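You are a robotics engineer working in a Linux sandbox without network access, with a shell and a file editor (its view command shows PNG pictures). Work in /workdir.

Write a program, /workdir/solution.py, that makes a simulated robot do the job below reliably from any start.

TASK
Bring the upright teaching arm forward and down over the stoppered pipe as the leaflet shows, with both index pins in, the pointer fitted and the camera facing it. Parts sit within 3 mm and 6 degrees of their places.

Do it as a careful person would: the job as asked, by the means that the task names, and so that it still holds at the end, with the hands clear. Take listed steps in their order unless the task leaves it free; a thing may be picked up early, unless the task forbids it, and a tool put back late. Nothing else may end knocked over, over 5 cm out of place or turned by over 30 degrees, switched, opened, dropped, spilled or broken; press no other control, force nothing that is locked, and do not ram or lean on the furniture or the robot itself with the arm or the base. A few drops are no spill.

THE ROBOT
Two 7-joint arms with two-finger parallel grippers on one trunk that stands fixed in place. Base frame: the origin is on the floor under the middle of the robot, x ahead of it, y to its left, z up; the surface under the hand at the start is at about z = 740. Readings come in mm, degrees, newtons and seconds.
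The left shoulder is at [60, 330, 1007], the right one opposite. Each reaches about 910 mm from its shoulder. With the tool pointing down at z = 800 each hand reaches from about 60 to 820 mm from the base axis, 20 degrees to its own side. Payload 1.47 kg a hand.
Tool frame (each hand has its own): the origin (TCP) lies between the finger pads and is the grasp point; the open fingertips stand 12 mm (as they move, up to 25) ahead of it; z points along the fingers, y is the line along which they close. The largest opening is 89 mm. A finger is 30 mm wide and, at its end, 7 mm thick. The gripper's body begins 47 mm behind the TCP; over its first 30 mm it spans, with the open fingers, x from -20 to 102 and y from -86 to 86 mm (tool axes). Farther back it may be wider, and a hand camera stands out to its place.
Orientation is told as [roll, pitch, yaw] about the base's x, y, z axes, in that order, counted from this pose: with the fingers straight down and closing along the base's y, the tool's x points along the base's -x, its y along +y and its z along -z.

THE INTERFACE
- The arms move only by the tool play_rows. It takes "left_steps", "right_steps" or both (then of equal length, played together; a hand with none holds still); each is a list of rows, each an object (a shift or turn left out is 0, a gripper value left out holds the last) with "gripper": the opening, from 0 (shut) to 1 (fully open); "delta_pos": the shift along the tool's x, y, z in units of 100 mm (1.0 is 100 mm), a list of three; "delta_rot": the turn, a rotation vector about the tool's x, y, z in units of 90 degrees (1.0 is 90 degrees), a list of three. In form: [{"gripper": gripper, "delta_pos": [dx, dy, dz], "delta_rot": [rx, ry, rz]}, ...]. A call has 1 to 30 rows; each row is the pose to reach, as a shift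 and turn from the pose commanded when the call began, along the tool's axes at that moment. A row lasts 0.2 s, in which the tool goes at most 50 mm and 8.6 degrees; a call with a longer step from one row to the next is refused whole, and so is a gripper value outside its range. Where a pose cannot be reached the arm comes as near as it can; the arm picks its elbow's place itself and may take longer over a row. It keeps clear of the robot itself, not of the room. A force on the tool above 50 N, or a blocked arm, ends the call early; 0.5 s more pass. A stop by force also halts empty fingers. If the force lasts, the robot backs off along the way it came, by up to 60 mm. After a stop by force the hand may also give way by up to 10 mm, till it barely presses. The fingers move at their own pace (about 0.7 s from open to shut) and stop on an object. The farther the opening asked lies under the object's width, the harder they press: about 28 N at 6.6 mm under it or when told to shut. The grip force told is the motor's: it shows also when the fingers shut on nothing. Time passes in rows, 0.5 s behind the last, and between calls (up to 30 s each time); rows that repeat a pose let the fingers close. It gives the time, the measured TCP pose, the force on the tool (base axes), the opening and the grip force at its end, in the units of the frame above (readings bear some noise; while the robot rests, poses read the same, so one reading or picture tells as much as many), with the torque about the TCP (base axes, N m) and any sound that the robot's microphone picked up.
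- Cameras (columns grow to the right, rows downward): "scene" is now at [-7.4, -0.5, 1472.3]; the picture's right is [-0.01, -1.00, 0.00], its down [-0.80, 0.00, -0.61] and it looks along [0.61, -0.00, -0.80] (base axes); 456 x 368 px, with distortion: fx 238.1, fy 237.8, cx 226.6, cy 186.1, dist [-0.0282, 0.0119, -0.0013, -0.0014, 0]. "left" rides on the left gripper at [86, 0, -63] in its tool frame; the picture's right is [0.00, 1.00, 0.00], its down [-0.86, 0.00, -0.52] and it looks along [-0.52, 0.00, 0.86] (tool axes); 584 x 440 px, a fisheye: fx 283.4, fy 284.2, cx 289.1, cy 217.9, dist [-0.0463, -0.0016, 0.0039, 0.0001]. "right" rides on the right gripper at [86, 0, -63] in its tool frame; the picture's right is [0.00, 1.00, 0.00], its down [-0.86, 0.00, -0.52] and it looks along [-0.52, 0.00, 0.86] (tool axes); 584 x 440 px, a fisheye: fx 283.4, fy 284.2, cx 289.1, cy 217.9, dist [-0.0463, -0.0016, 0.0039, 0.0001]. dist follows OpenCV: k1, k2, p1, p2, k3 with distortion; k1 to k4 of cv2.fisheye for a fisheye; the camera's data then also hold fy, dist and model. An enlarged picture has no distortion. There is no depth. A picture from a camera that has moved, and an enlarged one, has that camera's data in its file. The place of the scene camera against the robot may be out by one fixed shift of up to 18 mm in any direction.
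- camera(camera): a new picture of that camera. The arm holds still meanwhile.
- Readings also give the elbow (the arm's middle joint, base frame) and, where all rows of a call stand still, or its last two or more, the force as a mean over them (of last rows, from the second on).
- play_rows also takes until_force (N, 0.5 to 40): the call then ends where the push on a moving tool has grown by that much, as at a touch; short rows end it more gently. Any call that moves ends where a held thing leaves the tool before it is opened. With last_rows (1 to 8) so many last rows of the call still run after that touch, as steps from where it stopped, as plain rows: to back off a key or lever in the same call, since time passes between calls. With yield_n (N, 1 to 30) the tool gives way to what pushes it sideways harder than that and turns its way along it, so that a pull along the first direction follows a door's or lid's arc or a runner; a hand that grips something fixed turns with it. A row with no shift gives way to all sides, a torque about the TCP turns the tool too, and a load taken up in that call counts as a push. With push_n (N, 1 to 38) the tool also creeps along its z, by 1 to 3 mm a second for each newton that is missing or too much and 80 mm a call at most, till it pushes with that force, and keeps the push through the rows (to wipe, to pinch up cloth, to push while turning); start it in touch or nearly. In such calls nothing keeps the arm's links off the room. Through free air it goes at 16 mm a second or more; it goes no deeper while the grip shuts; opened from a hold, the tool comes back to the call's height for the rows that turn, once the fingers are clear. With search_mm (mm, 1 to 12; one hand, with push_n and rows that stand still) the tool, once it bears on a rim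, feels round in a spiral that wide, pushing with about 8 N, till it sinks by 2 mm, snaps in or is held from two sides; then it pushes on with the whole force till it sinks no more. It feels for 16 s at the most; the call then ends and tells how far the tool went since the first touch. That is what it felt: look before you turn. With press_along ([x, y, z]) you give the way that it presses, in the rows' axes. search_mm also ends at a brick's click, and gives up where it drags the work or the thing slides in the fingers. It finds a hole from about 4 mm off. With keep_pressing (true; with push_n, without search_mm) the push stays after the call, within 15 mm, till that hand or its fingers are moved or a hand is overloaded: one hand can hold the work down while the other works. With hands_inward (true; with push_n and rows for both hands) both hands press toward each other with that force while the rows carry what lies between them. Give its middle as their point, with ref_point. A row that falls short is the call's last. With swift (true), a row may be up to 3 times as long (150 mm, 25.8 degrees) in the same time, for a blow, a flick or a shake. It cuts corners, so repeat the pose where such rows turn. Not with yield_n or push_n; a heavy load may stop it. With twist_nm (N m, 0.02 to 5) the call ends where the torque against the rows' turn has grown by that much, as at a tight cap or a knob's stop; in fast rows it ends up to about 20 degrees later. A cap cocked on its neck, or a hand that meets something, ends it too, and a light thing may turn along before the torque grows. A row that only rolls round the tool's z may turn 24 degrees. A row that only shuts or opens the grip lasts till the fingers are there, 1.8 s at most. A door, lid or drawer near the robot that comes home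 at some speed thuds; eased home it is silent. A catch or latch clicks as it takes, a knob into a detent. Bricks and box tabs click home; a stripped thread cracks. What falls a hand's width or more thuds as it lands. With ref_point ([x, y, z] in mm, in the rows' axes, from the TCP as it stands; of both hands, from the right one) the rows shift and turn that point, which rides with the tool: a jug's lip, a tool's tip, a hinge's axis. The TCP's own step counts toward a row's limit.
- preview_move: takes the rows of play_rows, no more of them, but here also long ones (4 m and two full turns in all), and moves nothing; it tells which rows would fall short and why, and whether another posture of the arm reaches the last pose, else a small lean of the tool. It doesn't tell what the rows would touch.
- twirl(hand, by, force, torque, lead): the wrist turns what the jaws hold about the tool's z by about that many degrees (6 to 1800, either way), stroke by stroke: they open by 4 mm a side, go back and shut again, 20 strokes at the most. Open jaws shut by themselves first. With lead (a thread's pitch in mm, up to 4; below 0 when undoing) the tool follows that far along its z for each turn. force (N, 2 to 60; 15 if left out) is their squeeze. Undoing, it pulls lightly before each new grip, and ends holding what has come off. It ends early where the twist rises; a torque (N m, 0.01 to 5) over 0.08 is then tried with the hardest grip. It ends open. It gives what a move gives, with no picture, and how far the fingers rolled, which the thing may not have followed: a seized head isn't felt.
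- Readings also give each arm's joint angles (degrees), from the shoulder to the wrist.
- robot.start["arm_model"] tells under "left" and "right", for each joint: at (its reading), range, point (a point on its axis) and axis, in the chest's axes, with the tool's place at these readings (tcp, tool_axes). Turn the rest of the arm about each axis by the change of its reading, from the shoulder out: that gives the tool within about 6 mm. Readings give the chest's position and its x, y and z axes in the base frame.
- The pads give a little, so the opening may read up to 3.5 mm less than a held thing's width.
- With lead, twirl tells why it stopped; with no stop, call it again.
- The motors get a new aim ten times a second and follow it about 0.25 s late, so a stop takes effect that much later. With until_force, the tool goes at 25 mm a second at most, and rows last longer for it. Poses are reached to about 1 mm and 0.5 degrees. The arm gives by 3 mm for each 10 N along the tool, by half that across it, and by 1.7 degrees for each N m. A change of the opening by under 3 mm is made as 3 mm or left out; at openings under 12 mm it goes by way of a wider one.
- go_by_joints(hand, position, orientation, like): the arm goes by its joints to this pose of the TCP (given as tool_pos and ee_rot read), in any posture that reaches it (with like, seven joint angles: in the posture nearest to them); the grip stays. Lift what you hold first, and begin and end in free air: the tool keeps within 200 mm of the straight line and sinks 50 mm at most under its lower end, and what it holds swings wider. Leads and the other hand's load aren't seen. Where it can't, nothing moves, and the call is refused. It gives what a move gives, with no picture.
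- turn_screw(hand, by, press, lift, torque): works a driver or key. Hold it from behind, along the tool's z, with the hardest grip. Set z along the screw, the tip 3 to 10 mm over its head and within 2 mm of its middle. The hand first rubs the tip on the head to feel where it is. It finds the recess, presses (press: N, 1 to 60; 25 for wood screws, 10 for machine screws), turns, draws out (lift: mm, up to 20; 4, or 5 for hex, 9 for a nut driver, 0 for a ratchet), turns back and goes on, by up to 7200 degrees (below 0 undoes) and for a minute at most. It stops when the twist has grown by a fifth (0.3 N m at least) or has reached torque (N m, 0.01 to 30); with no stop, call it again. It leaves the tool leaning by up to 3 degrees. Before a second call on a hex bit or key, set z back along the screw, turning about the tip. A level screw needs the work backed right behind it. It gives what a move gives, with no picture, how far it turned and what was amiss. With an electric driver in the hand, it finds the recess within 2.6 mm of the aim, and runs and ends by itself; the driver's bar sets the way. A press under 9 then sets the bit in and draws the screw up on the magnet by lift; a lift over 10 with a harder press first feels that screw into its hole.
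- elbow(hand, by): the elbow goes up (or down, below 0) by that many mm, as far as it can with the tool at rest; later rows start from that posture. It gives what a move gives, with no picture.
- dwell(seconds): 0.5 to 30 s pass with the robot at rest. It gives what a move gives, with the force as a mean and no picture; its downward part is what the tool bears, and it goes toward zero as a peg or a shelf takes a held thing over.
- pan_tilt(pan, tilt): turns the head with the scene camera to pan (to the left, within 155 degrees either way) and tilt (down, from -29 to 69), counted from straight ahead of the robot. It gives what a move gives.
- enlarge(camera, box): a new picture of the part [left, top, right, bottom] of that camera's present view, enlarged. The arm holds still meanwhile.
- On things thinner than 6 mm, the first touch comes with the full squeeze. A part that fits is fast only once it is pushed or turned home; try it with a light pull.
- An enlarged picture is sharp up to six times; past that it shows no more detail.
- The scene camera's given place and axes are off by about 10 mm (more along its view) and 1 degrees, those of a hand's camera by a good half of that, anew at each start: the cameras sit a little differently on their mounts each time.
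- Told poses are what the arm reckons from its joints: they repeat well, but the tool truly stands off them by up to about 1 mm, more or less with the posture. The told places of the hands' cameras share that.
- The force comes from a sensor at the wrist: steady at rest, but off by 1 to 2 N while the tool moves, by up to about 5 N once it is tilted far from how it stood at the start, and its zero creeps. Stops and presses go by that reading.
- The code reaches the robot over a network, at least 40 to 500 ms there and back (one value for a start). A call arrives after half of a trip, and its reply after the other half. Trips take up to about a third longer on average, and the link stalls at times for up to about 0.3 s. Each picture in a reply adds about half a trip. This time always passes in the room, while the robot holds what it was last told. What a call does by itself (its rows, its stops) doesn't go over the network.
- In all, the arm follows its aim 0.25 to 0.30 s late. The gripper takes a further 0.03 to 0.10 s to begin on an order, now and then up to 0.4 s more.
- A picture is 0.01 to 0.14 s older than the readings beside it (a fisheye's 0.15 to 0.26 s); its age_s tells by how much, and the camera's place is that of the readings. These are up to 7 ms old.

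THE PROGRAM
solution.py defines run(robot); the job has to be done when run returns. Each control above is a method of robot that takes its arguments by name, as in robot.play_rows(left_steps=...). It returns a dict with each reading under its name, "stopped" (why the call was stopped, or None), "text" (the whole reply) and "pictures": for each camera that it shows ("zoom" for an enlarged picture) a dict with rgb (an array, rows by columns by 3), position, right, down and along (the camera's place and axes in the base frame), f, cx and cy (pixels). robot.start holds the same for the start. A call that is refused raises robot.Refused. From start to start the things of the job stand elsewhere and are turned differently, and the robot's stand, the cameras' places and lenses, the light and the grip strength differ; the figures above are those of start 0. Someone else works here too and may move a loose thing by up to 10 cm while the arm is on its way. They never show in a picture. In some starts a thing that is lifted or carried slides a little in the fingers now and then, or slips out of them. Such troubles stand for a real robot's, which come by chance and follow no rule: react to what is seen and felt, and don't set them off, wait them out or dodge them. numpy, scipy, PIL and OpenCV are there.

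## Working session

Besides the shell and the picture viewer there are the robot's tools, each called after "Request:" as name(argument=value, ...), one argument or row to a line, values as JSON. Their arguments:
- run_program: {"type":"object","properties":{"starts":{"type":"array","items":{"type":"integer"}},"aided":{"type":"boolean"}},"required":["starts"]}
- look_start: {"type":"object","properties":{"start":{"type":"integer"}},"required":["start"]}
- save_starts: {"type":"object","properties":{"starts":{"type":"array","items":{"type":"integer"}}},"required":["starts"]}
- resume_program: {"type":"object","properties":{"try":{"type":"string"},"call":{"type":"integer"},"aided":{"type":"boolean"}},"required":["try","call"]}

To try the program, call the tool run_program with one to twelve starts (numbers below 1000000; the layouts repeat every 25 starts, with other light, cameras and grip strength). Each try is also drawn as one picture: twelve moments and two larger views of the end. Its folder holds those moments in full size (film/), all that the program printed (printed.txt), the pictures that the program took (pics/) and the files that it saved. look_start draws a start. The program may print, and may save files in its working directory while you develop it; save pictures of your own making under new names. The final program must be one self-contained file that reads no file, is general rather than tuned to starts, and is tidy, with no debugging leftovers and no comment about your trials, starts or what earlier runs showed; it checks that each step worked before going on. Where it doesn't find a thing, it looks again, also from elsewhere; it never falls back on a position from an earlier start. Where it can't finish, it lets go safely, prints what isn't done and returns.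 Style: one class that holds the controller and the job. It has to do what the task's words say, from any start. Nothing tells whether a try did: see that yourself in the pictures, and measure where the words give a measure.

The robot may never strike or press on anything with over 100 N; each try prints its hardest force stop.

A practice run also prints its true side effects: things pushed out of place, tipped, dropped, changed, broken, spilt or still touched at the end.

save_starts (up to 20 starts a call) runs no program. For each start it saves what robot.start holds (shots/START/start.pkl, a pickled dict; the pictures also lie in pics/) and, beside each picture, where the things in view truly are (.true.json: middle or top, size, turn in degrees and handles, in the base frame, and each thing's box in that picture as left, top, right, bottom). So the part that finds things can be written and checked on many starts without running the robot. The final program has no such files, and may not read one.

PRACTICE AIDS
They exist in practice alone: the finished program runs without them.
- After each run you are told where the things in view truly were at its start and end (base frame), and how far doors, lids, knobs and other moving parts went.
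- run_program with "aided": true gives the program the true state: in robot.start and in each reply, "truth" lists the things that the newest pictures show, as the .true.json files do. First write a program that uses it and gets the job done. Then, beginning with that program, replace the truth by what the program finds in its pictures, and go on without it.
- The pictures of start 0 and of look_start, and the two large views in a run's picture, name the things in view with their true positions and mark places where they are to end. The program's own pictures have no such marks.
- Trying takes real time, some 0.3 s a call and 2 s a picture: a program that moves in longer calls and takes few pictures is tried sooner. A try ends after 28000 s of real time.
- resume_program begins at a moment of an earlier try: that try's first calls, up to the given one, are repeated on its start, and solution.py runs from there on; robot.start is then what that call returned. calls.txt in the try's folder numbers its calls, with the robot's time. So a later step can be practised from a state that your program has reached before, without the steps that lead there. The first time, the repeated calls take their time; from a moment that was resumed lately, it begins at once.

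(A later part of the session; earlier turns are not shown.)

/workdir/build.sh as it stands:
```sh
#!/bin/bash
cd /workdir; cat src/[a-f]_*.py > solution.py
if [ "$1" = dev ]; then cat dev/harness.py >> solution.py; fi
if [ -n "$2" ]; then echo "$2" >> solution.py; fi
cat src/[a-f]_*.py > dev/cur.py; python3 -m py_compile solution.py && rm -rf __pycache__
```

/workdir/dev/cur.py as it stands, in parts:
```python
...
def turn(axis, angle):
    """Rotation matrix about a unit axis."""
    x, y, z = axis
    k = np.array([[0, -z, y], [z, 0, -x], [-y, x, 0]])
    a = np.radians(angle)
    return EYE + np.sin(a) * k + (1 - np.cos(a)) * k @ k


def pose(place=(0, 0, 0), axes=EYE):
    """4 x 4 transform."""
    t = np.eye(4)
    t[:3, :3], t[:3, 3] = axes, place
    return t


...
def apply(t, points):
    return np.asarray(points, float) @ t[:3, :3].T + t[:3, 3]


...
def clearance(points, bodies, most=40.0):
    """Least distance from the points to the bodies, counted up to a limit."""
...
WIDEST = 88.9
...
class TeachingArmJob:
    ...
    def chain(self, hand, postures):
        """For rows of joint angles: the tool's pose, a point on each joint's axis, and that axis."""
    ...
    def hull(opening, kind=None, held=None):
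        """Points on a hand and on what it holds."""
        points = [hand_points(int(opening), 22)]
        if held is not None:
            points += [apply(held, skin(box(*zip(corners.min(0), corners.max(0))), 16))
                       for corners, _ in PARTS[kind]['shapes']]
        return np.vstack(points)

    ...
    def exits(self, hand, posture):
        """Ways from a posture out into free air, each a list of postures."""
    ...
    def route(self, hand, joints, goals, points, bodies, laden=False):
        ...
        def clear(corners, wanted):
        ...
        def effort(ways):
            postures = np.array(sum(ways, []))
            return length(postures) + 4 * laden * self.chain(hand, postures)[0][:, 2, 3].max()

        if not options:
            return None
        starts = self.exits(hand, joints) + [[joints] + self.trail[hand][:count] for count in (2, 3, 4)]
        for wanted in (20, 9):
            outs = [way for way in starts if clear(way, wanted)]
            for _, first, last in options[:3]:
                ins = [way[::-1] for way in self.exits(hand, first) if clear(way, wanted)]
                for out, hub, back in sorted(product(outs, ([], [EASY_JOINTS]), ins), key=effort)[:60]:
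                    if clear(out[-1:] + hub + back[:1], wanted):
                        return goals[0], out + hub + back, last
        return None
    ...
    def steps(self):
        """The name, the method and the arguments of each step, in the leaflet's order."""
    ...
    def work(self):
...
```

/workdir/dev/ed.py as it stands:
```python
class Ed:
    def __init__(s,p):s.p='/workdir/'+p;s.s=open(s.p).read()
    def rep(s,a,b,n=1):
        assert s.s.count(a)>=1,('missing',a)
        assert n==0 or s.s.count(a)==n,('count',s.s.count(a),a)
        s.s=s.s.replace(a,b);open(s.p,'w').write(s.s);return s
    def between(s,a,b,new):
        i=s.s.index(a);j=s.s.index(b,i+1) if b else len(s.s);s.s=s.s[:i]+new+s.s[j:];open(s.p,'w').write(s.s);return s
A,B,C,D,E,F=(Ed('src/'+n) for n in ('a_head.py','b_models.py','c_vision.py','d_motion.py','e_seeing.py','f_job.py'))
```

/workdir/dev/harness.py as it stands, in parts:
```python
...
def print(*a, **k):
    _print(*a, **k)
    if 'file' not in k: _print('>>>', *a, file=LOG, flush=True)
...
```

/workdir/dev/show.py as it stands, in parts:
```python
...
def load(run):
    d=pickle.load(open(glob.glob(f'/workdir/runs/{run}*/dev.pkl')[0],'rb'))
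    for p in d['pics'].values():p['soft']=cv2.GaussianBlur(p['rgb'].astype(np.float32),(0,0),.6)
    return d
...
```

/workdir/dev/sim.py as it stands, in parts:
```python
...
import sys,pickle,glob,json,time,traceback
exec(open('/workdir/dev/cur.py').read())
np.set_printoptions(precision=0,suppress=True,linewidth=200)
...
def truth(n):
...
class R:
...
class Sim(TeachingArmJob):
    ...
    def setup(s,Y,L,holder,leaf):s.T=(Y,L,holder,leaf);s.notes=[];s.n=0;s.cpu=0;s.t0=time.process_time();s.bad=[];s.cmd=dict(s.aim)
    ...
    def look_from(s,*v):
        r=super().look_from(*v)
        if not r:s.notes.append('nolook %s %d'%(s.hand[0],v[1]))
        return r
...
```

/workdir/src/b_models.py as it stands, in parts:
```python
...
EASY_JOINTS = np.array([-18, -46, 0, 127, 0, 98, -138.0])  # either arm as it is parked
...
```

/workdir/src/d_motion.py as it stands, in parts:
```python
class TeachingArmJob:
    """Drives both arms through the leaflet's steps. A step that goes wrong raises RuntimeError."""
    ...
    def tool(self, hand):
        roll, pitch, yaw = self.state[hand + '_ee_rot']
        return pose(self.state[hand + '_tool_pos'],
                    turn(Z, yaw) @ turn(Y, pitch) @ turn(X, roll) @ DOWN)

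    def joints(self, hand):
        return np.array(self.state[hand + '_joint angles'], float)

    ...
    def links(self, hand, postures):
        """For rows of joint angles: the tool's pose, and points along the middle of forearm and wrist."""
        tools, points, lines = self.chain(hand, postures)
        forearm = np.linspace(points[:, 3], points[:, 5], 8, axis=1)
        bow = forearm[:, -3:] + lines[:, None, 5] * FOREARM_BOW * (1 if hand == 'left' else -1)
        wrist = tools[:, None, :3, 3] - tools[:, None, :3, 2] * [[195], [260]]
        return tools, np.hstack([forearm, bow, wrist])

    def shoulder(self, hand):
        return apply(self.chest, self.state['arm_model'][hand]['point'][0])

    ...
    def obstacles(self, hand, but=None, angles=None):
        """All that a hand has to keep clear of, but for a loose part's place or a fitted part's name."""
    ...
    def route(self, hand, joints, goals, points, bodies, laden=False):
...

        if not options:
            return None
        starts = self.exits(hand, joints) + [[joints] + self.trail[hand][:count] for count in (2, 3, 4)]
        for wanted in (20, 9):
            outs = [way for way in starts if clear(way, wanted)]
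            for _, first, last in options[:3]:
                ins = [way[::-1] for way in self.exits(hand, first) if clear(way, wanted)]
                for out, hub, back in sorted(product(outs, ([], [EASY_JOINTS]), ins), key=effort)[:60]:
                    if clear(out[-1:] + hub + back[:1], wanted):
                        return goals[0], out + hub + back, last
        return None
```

View /workdir/m.png

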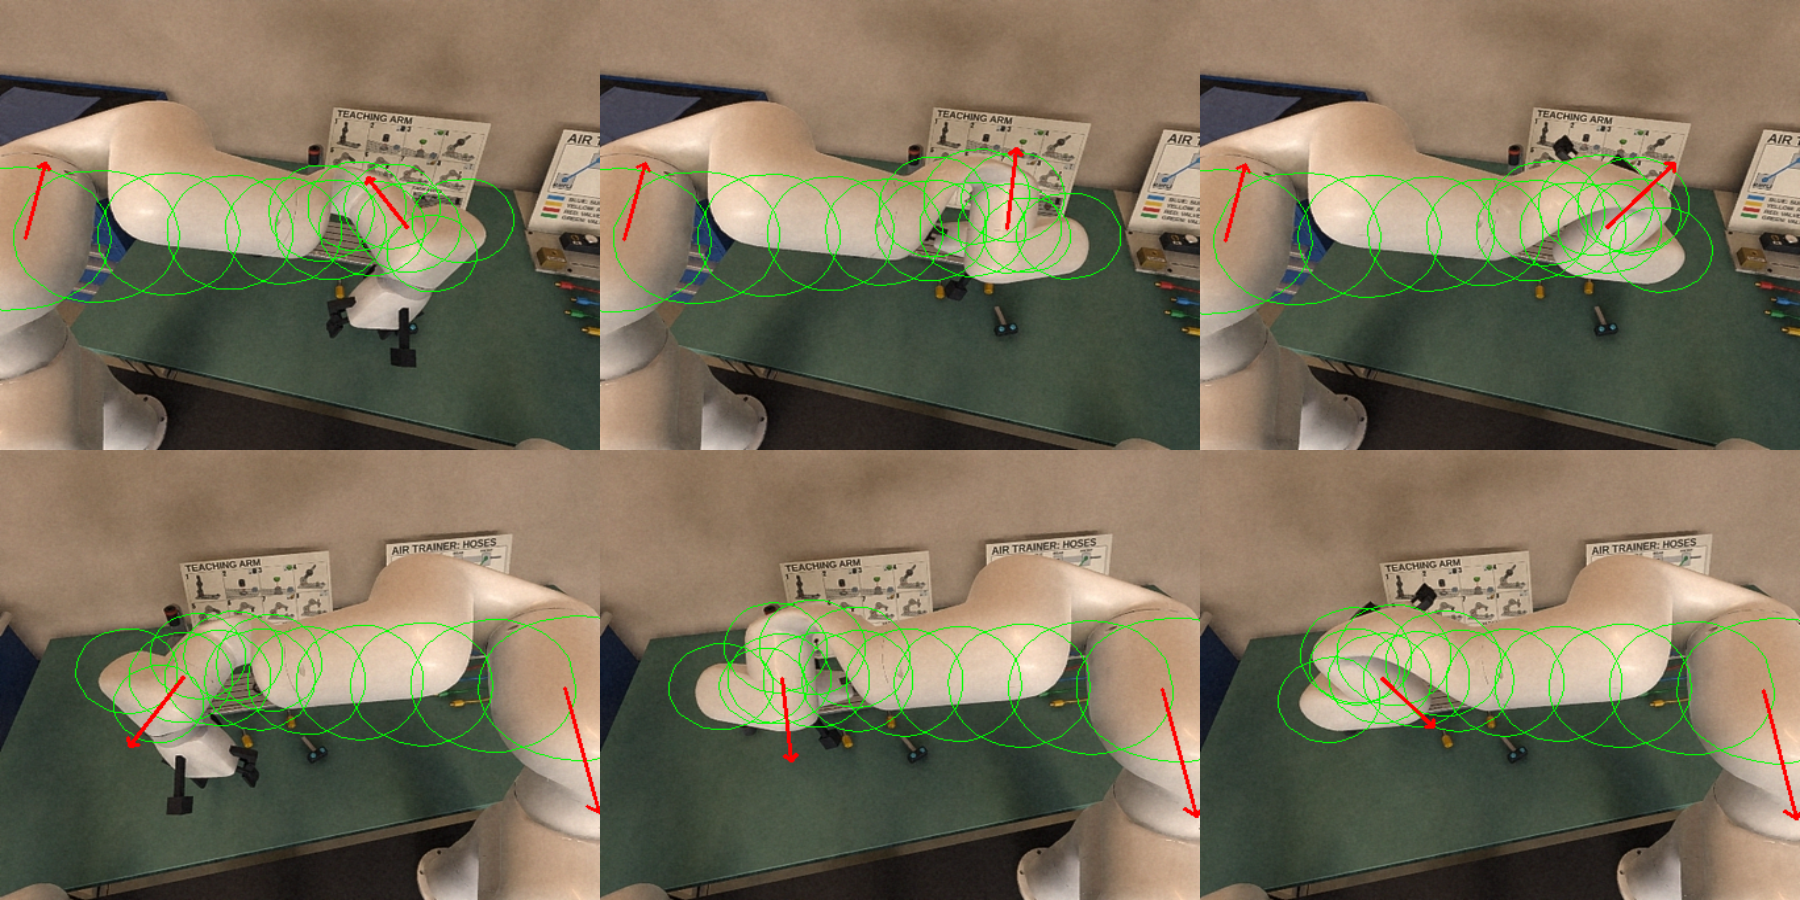

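```bash
cd /workdir && export OMP_NUM_THREADS=1 && cat /tmp/new2.txt | sort -k3.4n | tail -8 | cut -c1-150; cat > /tmp/v9.py <<'X'
import sys
sys.argv=['x','v']
exec(open('/workdir/dev/sim.py').read().split("if __name__")[0])
def lf(s,*v):
    r=TeachingArmJob.look_from(s,*v)
    h=s.hand;b=s.obstacles(h)
    print(h,v,r,s.joints(h),s.tool(h)[:3,3],'links %.0f'%clearance(s.links(h,s.joints(h)[None])[1],b,120))
    return r
Sim.look_from=lf
Sim.steps=lambda s:TeachingArmJob.steps(s)[:1]
import io,contextlib
for n in (9,1):
    r=R();r.start=pickle.load(open(f'/workdir/shots/{n}/start.pkl','rb'));j=Sim(r)
    Y_,L,holder=truth(n);rng=np.random.default_rng(n)
    j.setup(Y_,L,holder,pose((rng.uniform(100,160),rng.uniform(-215,-90),0),turn(Z,rng.uniform(-7,7))));j.work();print(j.chest[:3,3],j.shoulder('left'))
X
python3 /tmp/v9.py
```

```text
7/1 26s cpu9 n234 pipe:l7 ^47 stop:l7 ^69 shou:l0 ^96 elbo:l0 ^147 short12.5 poin:r0 ^167 came:r40 ^84 down came:r0 ^75 | OK 
7/2 26s cpu9 n237 pipe:l0 ^55 stop:l7 ^69 shou:l0 ^96 elbo:l0 ^147 short12.5 poin:r0 ^167 came:r40 ^121 down came:r0 ^75 | OK 
8/0 19s cpu3 n243 pipe:l0 ^46 stop:l0 ^69 shou:l0 ^96 elbo:l0 ^148 short12.5 poin:r0 ^167 came:r-20 ^121 down came:r0 ^75 | OK 
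8/1 18s cpu2 n245 pipe:l0 ^58 stop:l0 ^69 shou:l0 ^96 elbo:l0 ^148 short12.5 poin:r0 ^167 came:r-20 ^121 down came:r0 ^75 | OK 
8/2 18s cpu2 n239 pipe:l0 ^45 stop:l0 ^69 shou:l0 ^96 elbo:l0 ^148 short12.5 poin:r0 ^167 came:r40 ^121 down came:r0 ^75 | OK 
9/0 74s cpu49 n259 nolook l 275 pipe:l7 ^110 stop:l-7 ^138 shou:l0 ^96 elbo:l0 ^147 short12.5 poin:r0 ^167 came:r0 ^71 down came:r40 ^121 down came:r0
9/1 45s cpu28 n248 nolook l 275 pipe:l0 ^110 stop:l-7 ^269 shou:l0 ^96 elbo:l0 ^147 short12.5 poin:r0 ^167 came:r-20 ^121 down came:r0 ^75 | OK 
9/2 76s cpu60 n240 nolook l 275 pipe:l7 ^54 stop:l7 ^69 shou:l0 ^96 elbo:l0 ^147 short12.5 poin:r0 ^167 came:r-20 ^121 down came:r0 ^75 | OK 
right ((0, -150, 40), 0, 45, 400) True [  47.  -14.  -10.  126.  -13.   58. -137.] [ 439.  -89. 1022.] links 120
right ((0, -60, 110), 0, 80, 330) True [ 66.  -7. -10. 141. -76.  41. -65.] [402.   1. 931.] links 120
right ((-22, 0, 85), 0, 75, 200) True [ 56.  18. -10. 118. -68.  30. -76.] [514.  61. 892.] links 120
right ((20, -190, 15), -70, 31, 165) True [ 27.  37. -10.  88.   7.  55. -96.] [ 645. -131.  833.] links 120
right ((0, -170, 20), -180, 15, 270) True [ 32.  18. -10. 104.  -4.  43.  25.] [ 627. -111.  936.] links 120
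right ((20, -190, 15), -250, 31, 165) True [ 27.  36. -10.  89.   7.  55.  85.] [ 641. -129.  833.] links 120
right ((0, -150, 40), -270, 45, 330) True [ 14.  18. -10.  94.  18.  68.  88.] [ 622. -224.  973.] links 120
left ((0, -70, 60), 5, 45, 400) True [  57.    1.  -10.  106.  -12.   65. -123.] [ 441.  -26. 1042.] links 120
left ((0, -60, 110), 15, 75, 330) True [ 71.   7. -10. 121. -54.  55. -70.] [419. -55. 950.] links 103
left ((-22, 0, 85), 15, 50, 200) True [  43.   13.  -10.  113.  -18.   43. -119.] [553.  47. 922.] links 120
left ((20, -190, 15), 70, 31, 165) True [ 56.  64. -40.  53.  39.  66. -86.] [ 636. -121.  832.] links 89
left ((0, -170, 12), 170, 15, 260) True [ 47.  42. -10.  69.  -1.  55.  31.] [ 624. -110.  918.] links 113
left ((20, -190, 15), 250, 31, 165) True [ 51.  60. -25.  53.  24.  63.  99.] [ 633. -125.  832.] links 86
left ((0, -20, 50), 275, 40, 370) False [ 51.  60. -25.  53.  24.  63.  99.] [ 633. -125.  832.] links 86
The teaching arm is set up.
[   0.   -0. 1007.] [  60.  330. 1007.]
right ((0, -150, 40), 0, 45, 400) True [  56.   -2.  -10.  113.  -12.   60. -129.] [ 438.   11. 1022.] links 120
right ((0, -60, 110), 0, 80, 330) True [ 74.   9. -10. 124. -67.  46. -67.] [402. 102. 930.] links 96
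right ((-22, 0, 85), 0, 75, 200) True [ 63.  31. -10.  99. -56.  37. -82.] [513. 162. 891.] links 75
right ((20, -190, 15), -70, 31, 165) True [ 34.  45. -10.  74.   8.  61. -87.] [645. -30. 834.] links 120
right ((0, -170, 20), -180, 15, 270) True [ 40.  27. -10.  90.  -5.  49.  34.] [628. -12. 937.] links 120
right ((20, -190, 15), -250, 31, 165) True [ 34.  45. -10.  75.   8.  61.  93.] [641. -30. 834.] links 120
right ((0, -150, 40), -270, 45, 330) True [ 23.  22. -10.  89.  19.  67.  97.] [ 621. -125.  973.] links 120
left ((0, -70, 60), 5, 45, 400) True [  49.  -12.  -10.  121.  -13.   62. -130.] [ 440.   74. 1041.] links 120
left ((0, -60, 110), 15, 75, 330) True [ 64.  -9. -10. 139. -61.  50. -70.] [418.  45. 949.] links 120
left ((-22, 0, 85), 15, 50, 200) True [  33.    4.  -10.  125.  -18.   37. -128.] [552. 147. 921.] links 120
left ((20, -190, 15), 70, 31, 165) True [ 37.  53. -10.  61.   9.  67. -82.] [643. -28. 832.] links 96
left ((0, -170, 12), 170, 15, 260) True [ 41.  29. -10.  91.  -2.  45.  24.] [625. -10. 917.] links 120
left ((20, -190, 15), 250, 31, 165) True [ 37.  53. -10.  61.   9.  67.  98.] [643. -32. 832.] links 99
left ((0, -20, 50), 275, 40, 370) True [ 23.  15. -25.  91.  16.  75.  90.] [ 611.  282. 1023.] links 120
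The teaching arm is set up.
[   0.   -0. 1007.] [  60.  330. 1007.]
```

```bash
cd /workdir && export OMP_NUM_THREADS=1 && cat > /tmp/v9.py <<'X'
import sys,inspect
sys.argv=['x','v']
src=open('/workdir/dev/cur.py').read()
src=src.replace("""            outs = [way for way in starts if clear(way, wanted)]
""","""            outs = [way for way in starts if clear(way, wanted)]
            if DBG: print('  wanted',wanted,'starts',len(starts),'outs',[(len(w),self.chain(hand,w[-1][None])[0][0,:3,3]) for w in outs],'options',[o[1] for o in options[:3]])
""").replace("""                ins = [way[::-1] for way in self.exits(hand, first) if clear(way, wanted)]
""","""                ins = [way[::-1] for way in self.exits(hand, first) if clear(way, wanted)]
                if DBG: print('     ins',len(ins))
""")
DBG=False
exec(open('/workdir/dev/sim.py').read().split("if __name__")[0].replace("exec(open('/workdir/dev/cur.py').read())","exec(src)"))
def lf(s,*v):
    global DBG
    DBG=v[1]==275
    r=TeachingArmJob.look_from(s,*v)
    if DBG:
        h=s.hand;b=s.obstacles(h);pts=s.hull(WIDEST)
        for way in s.exits(h,s.joints(h))[1:]:
            P=np.vstack([np.linspace(a,c,15) for a,c in zip(way,way[1:])]);T,Lk=s.links(h,P)
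            print([s.chain(h,q[None])[0][0,:3,3] for q in way[1:]],'links %.0f'%clearance(Lk,b,120),'hand %.0f'%min(clearance(apply(t,pts),b) for t in T), 'J',way[-1])
    DBG=False
    return r
Sim.look_from=lf
Sim.steps=lambda s:TeachingArmJob.steps(s)[:1]
for n in (9,):
    r=R();r.start=pickle.load(open(f'/workdir/shots/{n}/start.pkl','rb'));j=Sim(r)
    Y_,L,holder=truth(n);rng=np.random.default_rng(n)
    j.setup(Y_,L,holder,pose((rng.uniform(100,160),rng.uniform(-215,-90),0),turn(Z,rng.uniform(-7,7))));j.work();print(j.leaflet_place[:3,3])
X
python3 /tmp/v9.py
```

```text
  wanted 20 starts 16 outs [(1, array([ 633., -125.,  832.])), (2, array([ 633., -125.,  890.])), (3, array([ 433., -125.,  890.])), (2, array([ 609., -106., 1000.])), (3, array([ 433., -125., 1000.])), (2, array([ 497., -232.,  890.])), (2, array([ 433., -125.,  867.])), (2, array([ 589., -180.,  832.])), (3, array([ 624., -110.,  918.])), (3, array([ 624., -110.,  918.])), (3, array([ 624., -110.,  918.]))] options [array([ 20.,  16., -10.,  88.,  12.,  74., 102.]), array([ 33.,  17., -25.,  88.,  17.,  75.,  99.]), array([ 44.,  20., -40.,  88.,  22.,  76.,  96.])]
     ins 11
     ins 11
     ins 11
  wanted 9 starts 16 outs [(1, array([ 633., -125.,  832.])), (2, array([ 633., -125.,  890.])), (2, array([ 433., -125.,  832.])), (3, array([ 433., -125.,  890.])), (2, array([ 609., -106., 1000.])), (3, array([ 433., -125., 1000.])), (2, array([ 497., -232.,  890.])), (2, array([ 433., -125.,  867.])), (2, array([ 589., -180.,  832.])), (3, array([ 433., -215.,  832.])), (3, array([ 624., -110.,  918.])), (3, array([ 624., -110.,  918.])), (3, array([ 624., -110.,  918.]))] options [array([ 20.,  16., -10.,  88.,  12.,  74., 102.]), array([ 33.,  17., -25.,  88.,  17.,  75.,  99.]), array([ 44.,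  20., -40.,  88.,  22.,  76.,  96.])]
     ins 11
     ins 11
     ins 11
  wanted 20 starts 16 outs [(1, array([ 633., -125.,  832.])), (2, array([ 633., -125.,  890.])), (3, array([ 433., -125.,  890.])), (2, array([ 609., -106., 1000.])), (3, array([ 433., -125., 1000.])), (2, array([ 497., -232.,  890.])), (2, array([ 433., -125.,  867.])), (2, array([ 589., -180.,  832.])), (3, array([ 624., -110.,  918.])), (3, array([ 624., -110.,  918.])), (3, array([ 624., -110.,  918.]))] options [array([ 20.,   4., -10., 108.,  14.,  59.,  98.]), array([ 34.,   5., -25., 108.,  15.,  59.,  97.]), array([  6.,   4.,   5., 108.,  12.,  58.,  99.])]
     ins 11
     ins 11
     ins 11
  wanted 9 starts 16 outs [(1, array([ 633., -125.,  832.])), (2, array([ 633., -125.,  890.])), (2, array([ 433., -125.,  832.])), (3, array([ 433., -125.,  890.])), (2, array([ 609., -106., 1000.])), (3, array([ 433., -125., 1000.])), (2, array([ 497., -232.,  890.])), (2, array([ 433., -125.,  867.])), (2, array([ 589., -180.,  832.])), (3, array([ 433., -215.,  832.])), (3, array([ 624., -110.,  918.])), (3, array([ 624., -110.,  918.])), (3, array([ 624., -110.,  918.]))] options [array([ 20.,   4., -10., 108.,  14.,  59.,  98.]), array([ 34.,   5., -25., 108.,  15.,  59.,  97.]), array([  6.,   4.,   5., 108.,  12.,  58.,  99.])]
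     ins 13
     ins 13
     ins 13
  wanted 20 starts 16 outs [(1, array([ 633., -125.,  832.])), (2, array([ 633., -125.,  890.])), (3, array([ 433., -125.,  890.])), (2, array([ 609., -106., 1000.])), (3, array([ 433., -125., 1000.])), (2, array([ 497., -232.,  890.])), (2, array([ 433., -125.,  867.])), (2, array([ 589., -180.,  832.])), (3, array([ 624., -110.,  918.])), (3, array([ 624., -110.,  918.])), (3, array([ 624., -110.,  918.]))] options [array([ 19.,  -5., -10., 124.,  18.,  45.,  92.]), array([ 35.,  -5., -25., 124.,  16.,  44.,  94.]), array([  4.,  -5.,   5., 124.,  20.,  45.,  91.])]
     ins 13
     ins 13
     ins 13
  wanted 9 starts 16 outs [(1, array([ 633., -125.,  832.])), (2, array([ 633., -125.,  890.])), (2, array([ 433., -125.,  832.])), (3, array([ 433., -125.,  890.])), (2, array([ 609., -106., 1000.])), (3, array([ 433., -125., 1000.])), (2, array([ 497., -232.,  890.])), (2, array([ 433., -125.,  867.])), (2, array([ 589., -180.,  832.])), (3, array([ 433., -215.,  832.])), (3, array([ 624., -110.,  918.])), (3, array([ 624., -110.,  918.])), (3, array([ 624., -110.,  918.]))] options [array([ 19.,  -5., -10., 124.,  18.,  45.,  92.]), array([ 35.,  -5., -25., 124.,  16.,  44.,  94.]), array([  4.,  -5.,   5., 124.,  20.,  45.,  91.])]
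     ins 13
     ins 13
     ins 13
[array([ 633., -125.,  890.])] links 86 hand 23 J [ 49.  58. -26.  47.  23.  70. 100.]
[array([ 433., -125.,  832.])] links 83 hand 24 J [ 79.  30. -31. 106.  20.  41. 108.]
[array([ 633., -125.,  890.]), array([ 433., -125.,  890.])] links 86 hand 23 J [ 80.  25. -33. 104.  15.  48. 111.]
[array([ 609., -106., 1000.])] links 86 hand 23 J [ 51.  48. -28.  47.  21.  81. 101.]
[array([ 609., -106., 1000.]), array([ 433., -125., 1000.])] links 86 hand 23 J [ 80.  19. -34.  93.  10.  63. 114.]
[array([ 497., -232.,  890.])] links 86 hand 24 J [ 68.  52. -27.  60.  21.  65. 113.]
[array([ 497., -232.,  890.]), array([ 402., -315.,  890.])] links 40 hand 24 J [ 74.  58. -26.  47.  20.  71. 126.]
[array([539., -51., 890.])] links 86 hand 2 J [ 65.  29. -32.  97.  20.  51.  96.]
[array([ 433., -125.,  867.])] links 86 hand 24 J [ 80.  27. -32. 105.  18.  45. 110.]
[array([633., -35., 832.])] links 63 hand 0 J [ 51.  47. -27.  78.  25.  53.  89.]
[array([ 589., -180.,  832.])] links 86 hand 24 J [ 56.  61. -25.  51.  24.  63. 105.]
[array([ 589., -180.,  832.]), array([ 433., -215.,  832.])] links 86 hand 24 J [ 77.  43. -28.  85.  21.  50. 114.]
The teaching arm is set up.
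[ 152. -179.    0.]
```

```bash
cd /workdir && export OMP_NUM_THREADS=1 && python3 - <<'X'
exec(open('dev/ed.py').read())
D.rep('''                for out, hub, back in sorted(product(outs, ([], [EASY_JOINTS]), ins), key=effort)[:60]:
''','''                direct, parked = (sorted(product(outs, [hub], ins), key=effort) for hub in ([], [EASY_JOINTS]))
                for out, hub, back in sorted(direct[:55] + parked[:25], key=effort):
''')
X
cat src/*.py | awk 'length>110'; sed -i 's/direct, parked = (sorted(product(outs, \[hub\], ins), key=effort) for hub/direct, wide = (sorted(product(outs, [hub], ins), key=effort) for hub/; s/direct\[:55\] + parked\[:25\]/direct[:55] + wide[:25]/' src/d_motion.py; cat src/*.py | awk 'length>110'
./build.sh; timeout 570 python3 dev/sim.py 0 1 2 > /tmp/new3.txt; cut -c1-170 /tmp/new3.txt
```

```text
                direct, parked = (sorted(product(outs, [hub], ins), key=effort) for hub in ([], [EASY_JOINTS]))
0/0 23s cpu4 n257 pipe:l0 ^76 stop:l-7t ^155 shou:l0 ^96 elbo:l0 ^148 short12.5 poin:r0 ^167 came:l-40a ^95 down came:r0 ^75 | OK 
1/0 21s cpu3 n246 pipe:l0 ^41 stop:l0 ^69 shou:l0 ^96 elbo:l0 ^148 short12.5 poin:r0 ^167 came:r-20 ^183 down came:r0 ^78 | OK 
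2/0 28s cpu9 n241 pipe:l0 ^67 stop:l7 ^116 shou:l0 ^96 elbo:l0 ^147 short12.5 poin:r0 ^167 came:r-20 ^121 down came:r0 ^75 | OK 
3/0 34s cpu17 n225 pipe:l0 ^75 stop:l7 ^116 shou:l0 ^96 elbo:l0at ^147 short17 poin:r0 ^167 came:r0 ^81 | OK 
4/0 22s cpu3 n258 pipe:l0 ^150 stop:l0 ^116 shou:l0 ^96 elbo:l0 ^148 short12.5 poin:r0 ^167 came:r0 ^124 down came:r40 ^333 down came:r0 ^75 | OK 
5/0 36s cpu17 n227 pipe:l0 ^122 stop:l-7 ^116 shou:l0 ^96 elbo:l0 ^147 short12.5 poin:r0 ^167 came:r7 ^75 | OK 
6/0 18s cpu2 n254 pipe:l0 ^56 stop:l0 ^69 shou:l0 ^96 elbo:l0 ^148 short12.5 poin:r0 ^167 came:r0 ^22 down came:r40 ^332 down came:r0 ^75 | OK 
7/0 34s cpu15 n238 pipe:l0 ^57 stop:l7 ^69 shou:l0 ^96 elbo:l0 ^147 short12.5 poin:r0 ^167 came:r-20at ^121 down came:r0 ^75 | OK 
8/0 19s cpu3 n243 pipe:l0 ^46 stop:l0 ^69 shou:l0 ^96 elbo:l0 ^148 short12.5 poin:r0 ^167 came:r-20 ^121 down came:r0 ^75 | OK 
9/0 201s cpu169 n255 nolook l 275 pipe:l7 ^110 stop:l-7 ^139 shou:l0 ^96 elbo:l0 ^147 short12.5 poin:r0 ^167 came:r0 ^71 down came:r40 ^333 down came:r0 ^75 | OK 
10/0 22s cpu4 n245 pipe:l0 ^54 stop:l0 ^69 shou:l0 ^96 elbo:l0 ^148 short12.5 poin:r0 ^167 came:r-20 ^121 down came:r0 ^80 | OK 
11/0 16s cpu3 n232 pipe:l0 ^47 stop:l0 ^72 shou:l0at ^96 elbo:l0 ^148 short12.5 poin:r0 ^167 came:r0 ^71 | OK 
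0/1 29s cpu6 n262 pipe:l0 ^56 stop:l-7 ^271 shou:l0 ^96 elbo:l0 ^148 short12.5 poin:r0 ^167 came:r0 ^22 down came:r-20 ^121 down came:r0 ^75 | OK 
1/1 18s cpu2 n247 pipe:l0 ^54 stop:l0 ^359 shou:l0 ^96 elbo:l0 ^148 short12.5 poin:r0 ^167 came:r-20 ^196 down came:r0 ^75 | OK 
2/1 50s cpu12 n241 pipe:l0 ^83 stop:l-7 ^69 shou:l0 ^96 elbo:l0 ^147 short12.5 poin:r0 ^167 came:r40 ^121 down came:r0 ^75 | OK 
3/1 45s cpu16 n231 pipe:l0 ^62 stop:l7 ^106 shou:l0 ^96 elbo:l0 ^147 short12.5 poin:r0 ^167 came:r0 ^62 | OK 
4/1 28s cpu5 n262 pipe:l0 ^353 stop:l0 ^69 shou:l0 ^96 elbo:l0 ^148 short12.5 poin:r0 ^167 came:r0t ^66 down came:r40 ^333 down came:r0 ^75 | OK 
5/1 38s cpu17 n235 pipe:l0 ^122 stop:l7 ^106 shou:l7 ^96 short11 elbo:l0 ^147 short12.5 poin:r0 ^167 came:r-7 ^67 | OK 
6/1 18s cpu2 n245 pipe:l0 ^54 stop:l0 ^359 shou:l0 ^96 elbo:l0 ^148 short12.5 poin:r0 ^167 came:r40 ^89 down came:r0 ^75 | OK 
7/1 34s cpu17 n234 pipe:l7 ^47 stop:l7 ^69 shou:l0 ^96 elbo:l0 ^147 short12.5 poin:r0 ^167 came:r40 ^84 down came:r0 ^75 | OK 
8/1 18s cpu2 n245 pipe:l0 ^58 stop:l0 ^69 shou:l0 ^96 elbo:l0 ^148 short12.5 poin:r0 ^167 came:r-20 ^351 down came:r0 ^75 | OK 
9/1 108s cpu91 n249 nolook l 275 pipe:l0 ^110 stop:l-7 ^358 shou:l0 ^96 elbo:l0 ^147 short12.5 poin:r0 ^167 came:r-20 ^121 down came:r0 ^75 | OK 
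10/1 24s cpu4 n253 pipe:l0 ^54 stop:l0 ^69 shou:l0 ^96 elbo:l0 ^148 short12.5 poin:r0 ^167 came:l40 ^121 down came:r0 ^75 | OK 
11/1 17s cpu3 n236 pipe:l0 ^41 stop:l0 ^73 shou:l0t ^96 elbo:l0 ^148 short12.5 poin:r0 ^167 came:r0 ^65 | OK 
0/2 28s cpu7 n254 pipe:l0 ^76 stop:l0 ^359 shou:l0 ^96 elbo:l0 ^148 short12.5 poin:r0 ^167 came:l-20 ^121 down came:r0 ^75 | OK 
1/2 22s cpu3 n249 pipe:l0 ^54 stop:l0 ^116 shou:l0 ^96 elbo:l0 ^148 short12.5 poin:r0 ^167 came:r-20 ^183 down came:r0 ^75 | OK 
2/2 40s cpu9 n243 pipe:l0 ^110 stop:l0at ^134 shou:l0 ^96 elbo:l0 ^147 short12.5 poin:r0 ^167 came:r40 ^57 down came:r0 ^75 | OK 
3/2 31s cpu16 n229 pipe:l0 ^66 stop:l7 ^359 shou:l0 ^96 elbo:l0 ^147 short12.5 poin:r0 ^167 came:r0 ^77 | OK 
4/2 19s cpu3 n246 pipe:l-7a ^352 stop:l0 ^69 shou:l0 ^96 elbo:l0 ^148 short12.5 poin:r0 ^167 came:r-20 ^70 down came:r0 ^75 | OK 
5/2 33s cpu17 n239 pipe:l0 ^56 stop:l7 ^75 shou:l0 ^96 elbo:l0 ^147 short12.5 poin:r0 ^167 came:r0 ^22 down came:r0 ^76 | OK 
6/2 18s cpu2 n241 pipe:l0 ^54 stop:l0 ^69 shou:l0 ^96 elbo:l0 ^148 short12.5 poin:r0 ^167 came:r40 ^89 down came:r0 ^75 | OK 
```

```bash
cd /workdir && export OMP_NUM_THREADS=1 && python3 - <<'X'
exec(open('dev/ed.py').read())
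D.rep('''                direct, wide = (sorted(product(outs, [hub], ins), key=effort) for hub in ([], [EASY_JOINTS]))
                for out, hub, back in sorted(direct[:55] + wide[:25], key=effort):
''','''                for out, hub, back in sorted(product(outs, ([], [EASY_JOINTS]), ins), key=effort)[:60]:
''')
X
./build.sh; cat > /tmp/v9.py <<'X'
import sys,inspect
sys.argv=['x','v']
src=open('/workdir/dev/cur.py').read()
src=src.replace("""                ins = [way[::-1] for way in self.exits(hand, first) if clear(way, wanted)]
""","""                ins = [way[::-1] for way in self.exits(hand, first) if clear(way, wanted)]
                if DBG:
                    W=sorted(product(outs, ([], [EASY_JOINTS]), ins), key=effort)
                    ok=[i for i,(o,h,b) in enumerate(W) if clear(o[-1:]+h+b[:1],wanted)]
                    print('wanted',wanted,len(W),'ok',[(i,len(W[i][1])) for i in ok][:12])
                    for o,h,b in W[:0]+[w for w in W if not w[1] and self.chain(hand,w[0][-1][None])[0][0,0,3]<450 and self.chain(hand,w[2][0][None])[0][0,0,3]<450][:5]:
                        P=np.linspace(o[-1],b[0],40);T,Lk=self.links(hand,P)
                        print('   ',T[0,:3,3],T[20,:3,3],T[-1,:3,3],'links %.0f'%clearance(Lk,bodies,120),'hand %.0f'%min(clearance(apply(t,points),bodies) for t in T))
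                    raise SystemExit
""")
DBG=False
exec(open('/workdir/dev/sim.py').read().split("if __name__")[0].replace("exec(open('/workdir/dev/cur.py').read())","exec(src)"))
def lf(s,*v):
    global DBG
    DBG=v[1]==275
    r=TeachingArmJob.look_from(s,*v)
    DBG=False
    return r
Sim.look_from=lf
Sim.steps=lambda s:TeachingArmJob.steps(s)[:1]
for n in (9,2,3,1):
    r=R();r.start=pickle.load(open(f'/workdir/shots/{n}/start.pkl','rb'));j=Sim(r)
    Y_,L,holder=truth(n);rng=np.random.default_rng(n)
    j.setup(Y_,L,holder,pose((rng.uniform(100,160),rng.uniform(-215,-90),0),turn(Z,rng.uniform(-7,7))))
    try:j.work()
    except SystemExit:print(n,Y_,j.joints('left'))
X
python3 /tmp/v9.py
```

```text
wanted 20 242 ok [(98, 0), (101, 0), (104, 0), (105, 0), (106, 0), (110, 0), (111, 0), (112, 0), (113, 0), (114, 0), (115, 0), (116, 0)]
    [ 433. -125.  867.] [466.  29. 971.] [ 433.  181. 1059.] links 95 hand 40
    [ 433. -125.  867.] [464.  33. 953.] [ 433.  181. 1024.] links 95 hand 40
    [ 433. -125.  867.] [465.  31. 963.] [ 433.  181. 1044.] links 95 hand 40
    [ 433. -125. 1000.] [ 465.   44. 1033.] [ 433.  181. 1059.] links 106 hand 40
    [ 433. -125.  890.] [465.  33. 981.] [ 433.  181. 1059.] links 104 hand 40
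9 60.0 [ 51.  60. -25.  53.  24.  63.  99.]
wanted 20 220 ok [(97, 0), (100, 0), (101, 0), (102, 0), (103, 0), (104, 0), (105, 0), (106, 0), (107, 0), (109, 0), (110, 0), (193, 1)]
    [ 433. -123.  890.] [460.  32. 959.] [ 433.  184. 1058.] links 75 hand 40
    [ 433. -123. 1000.] [ 466.   48. 1012.] [ 433.  184. 1058.] links 82 hand 40
    [ 433. -123.  890.] [458.  37. 941.] [ 433.  184. 1023.] links 75 hand 40
    [ 433. -123. 1000.] [466.  51. 993.] [ 433.  184. 1023.] links 82 hand 40
    [ 433. -123.  890.] [459.  34. 952.] [ 433.  184. 1043.] links 75 hand 40
2 60.0 [ 56.  64. -40.  52.  39.  67.  94.]
wanted 20 220 ok [(97, 0), (100, 0), (101, 0), (102, 0), (103, 0), (104, 0), (105, 0), (106, 0), (107, 0), (108, 0), (110, 0), (192, 1)]
    [ 433. -124.  890.] [460.  31. 959.] [ 433.  184. 1058.] links 75 hand 40
    [ 433. -124. 1000.] [ 467.   48. 1012.] [ 433.  184. 1058.] links 82 hand 40
    [ 433. -124.  890.] [458.  37. 942.] [ 433.  184. 1023.] links 75 hand 40
    [ 433. -124. 1000.] [466.  50. 993.] [ 433.  184. 1023.] links 82 hand 40
    [ 433. -124.  890.] [459.  34. 952.] [ 433.  184. 1043.] links 75 hand 40
3 60.0 [ 56.  64. -40.  51.  39.  67.  94.]
wanted 20 264 ok [(84, 0), (88, 0), (95, 0), (100, 0), (102, 0), (107, 0), (109, 0), (112, 0), (114, 0), (116, 0), (117, 0), (118, 0)]
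    [433. -32. 867.] [474. 135. 977.] [ 433.  282. 1058.] links 120 hand 40
    [433. -32. 867.] [471. 138. 960.] [ 433.  282. 1023.] links 120 hand 40
    [433. -32. 867.] [473. 137. 970.] [ 433.  282. 1043.] links 120 hand 40
    [433. -32. 890.] [472. 137. 988.] [ 433.  282. 1058.] links 120 hand 40
    [ 433. -240.  890.] [ 531.   53. 1026.] [ 433.  282. 1058.] links 110 hand 21
1 160.0 [ 37.  53. -10.  61.   9.  67.  98.]
```

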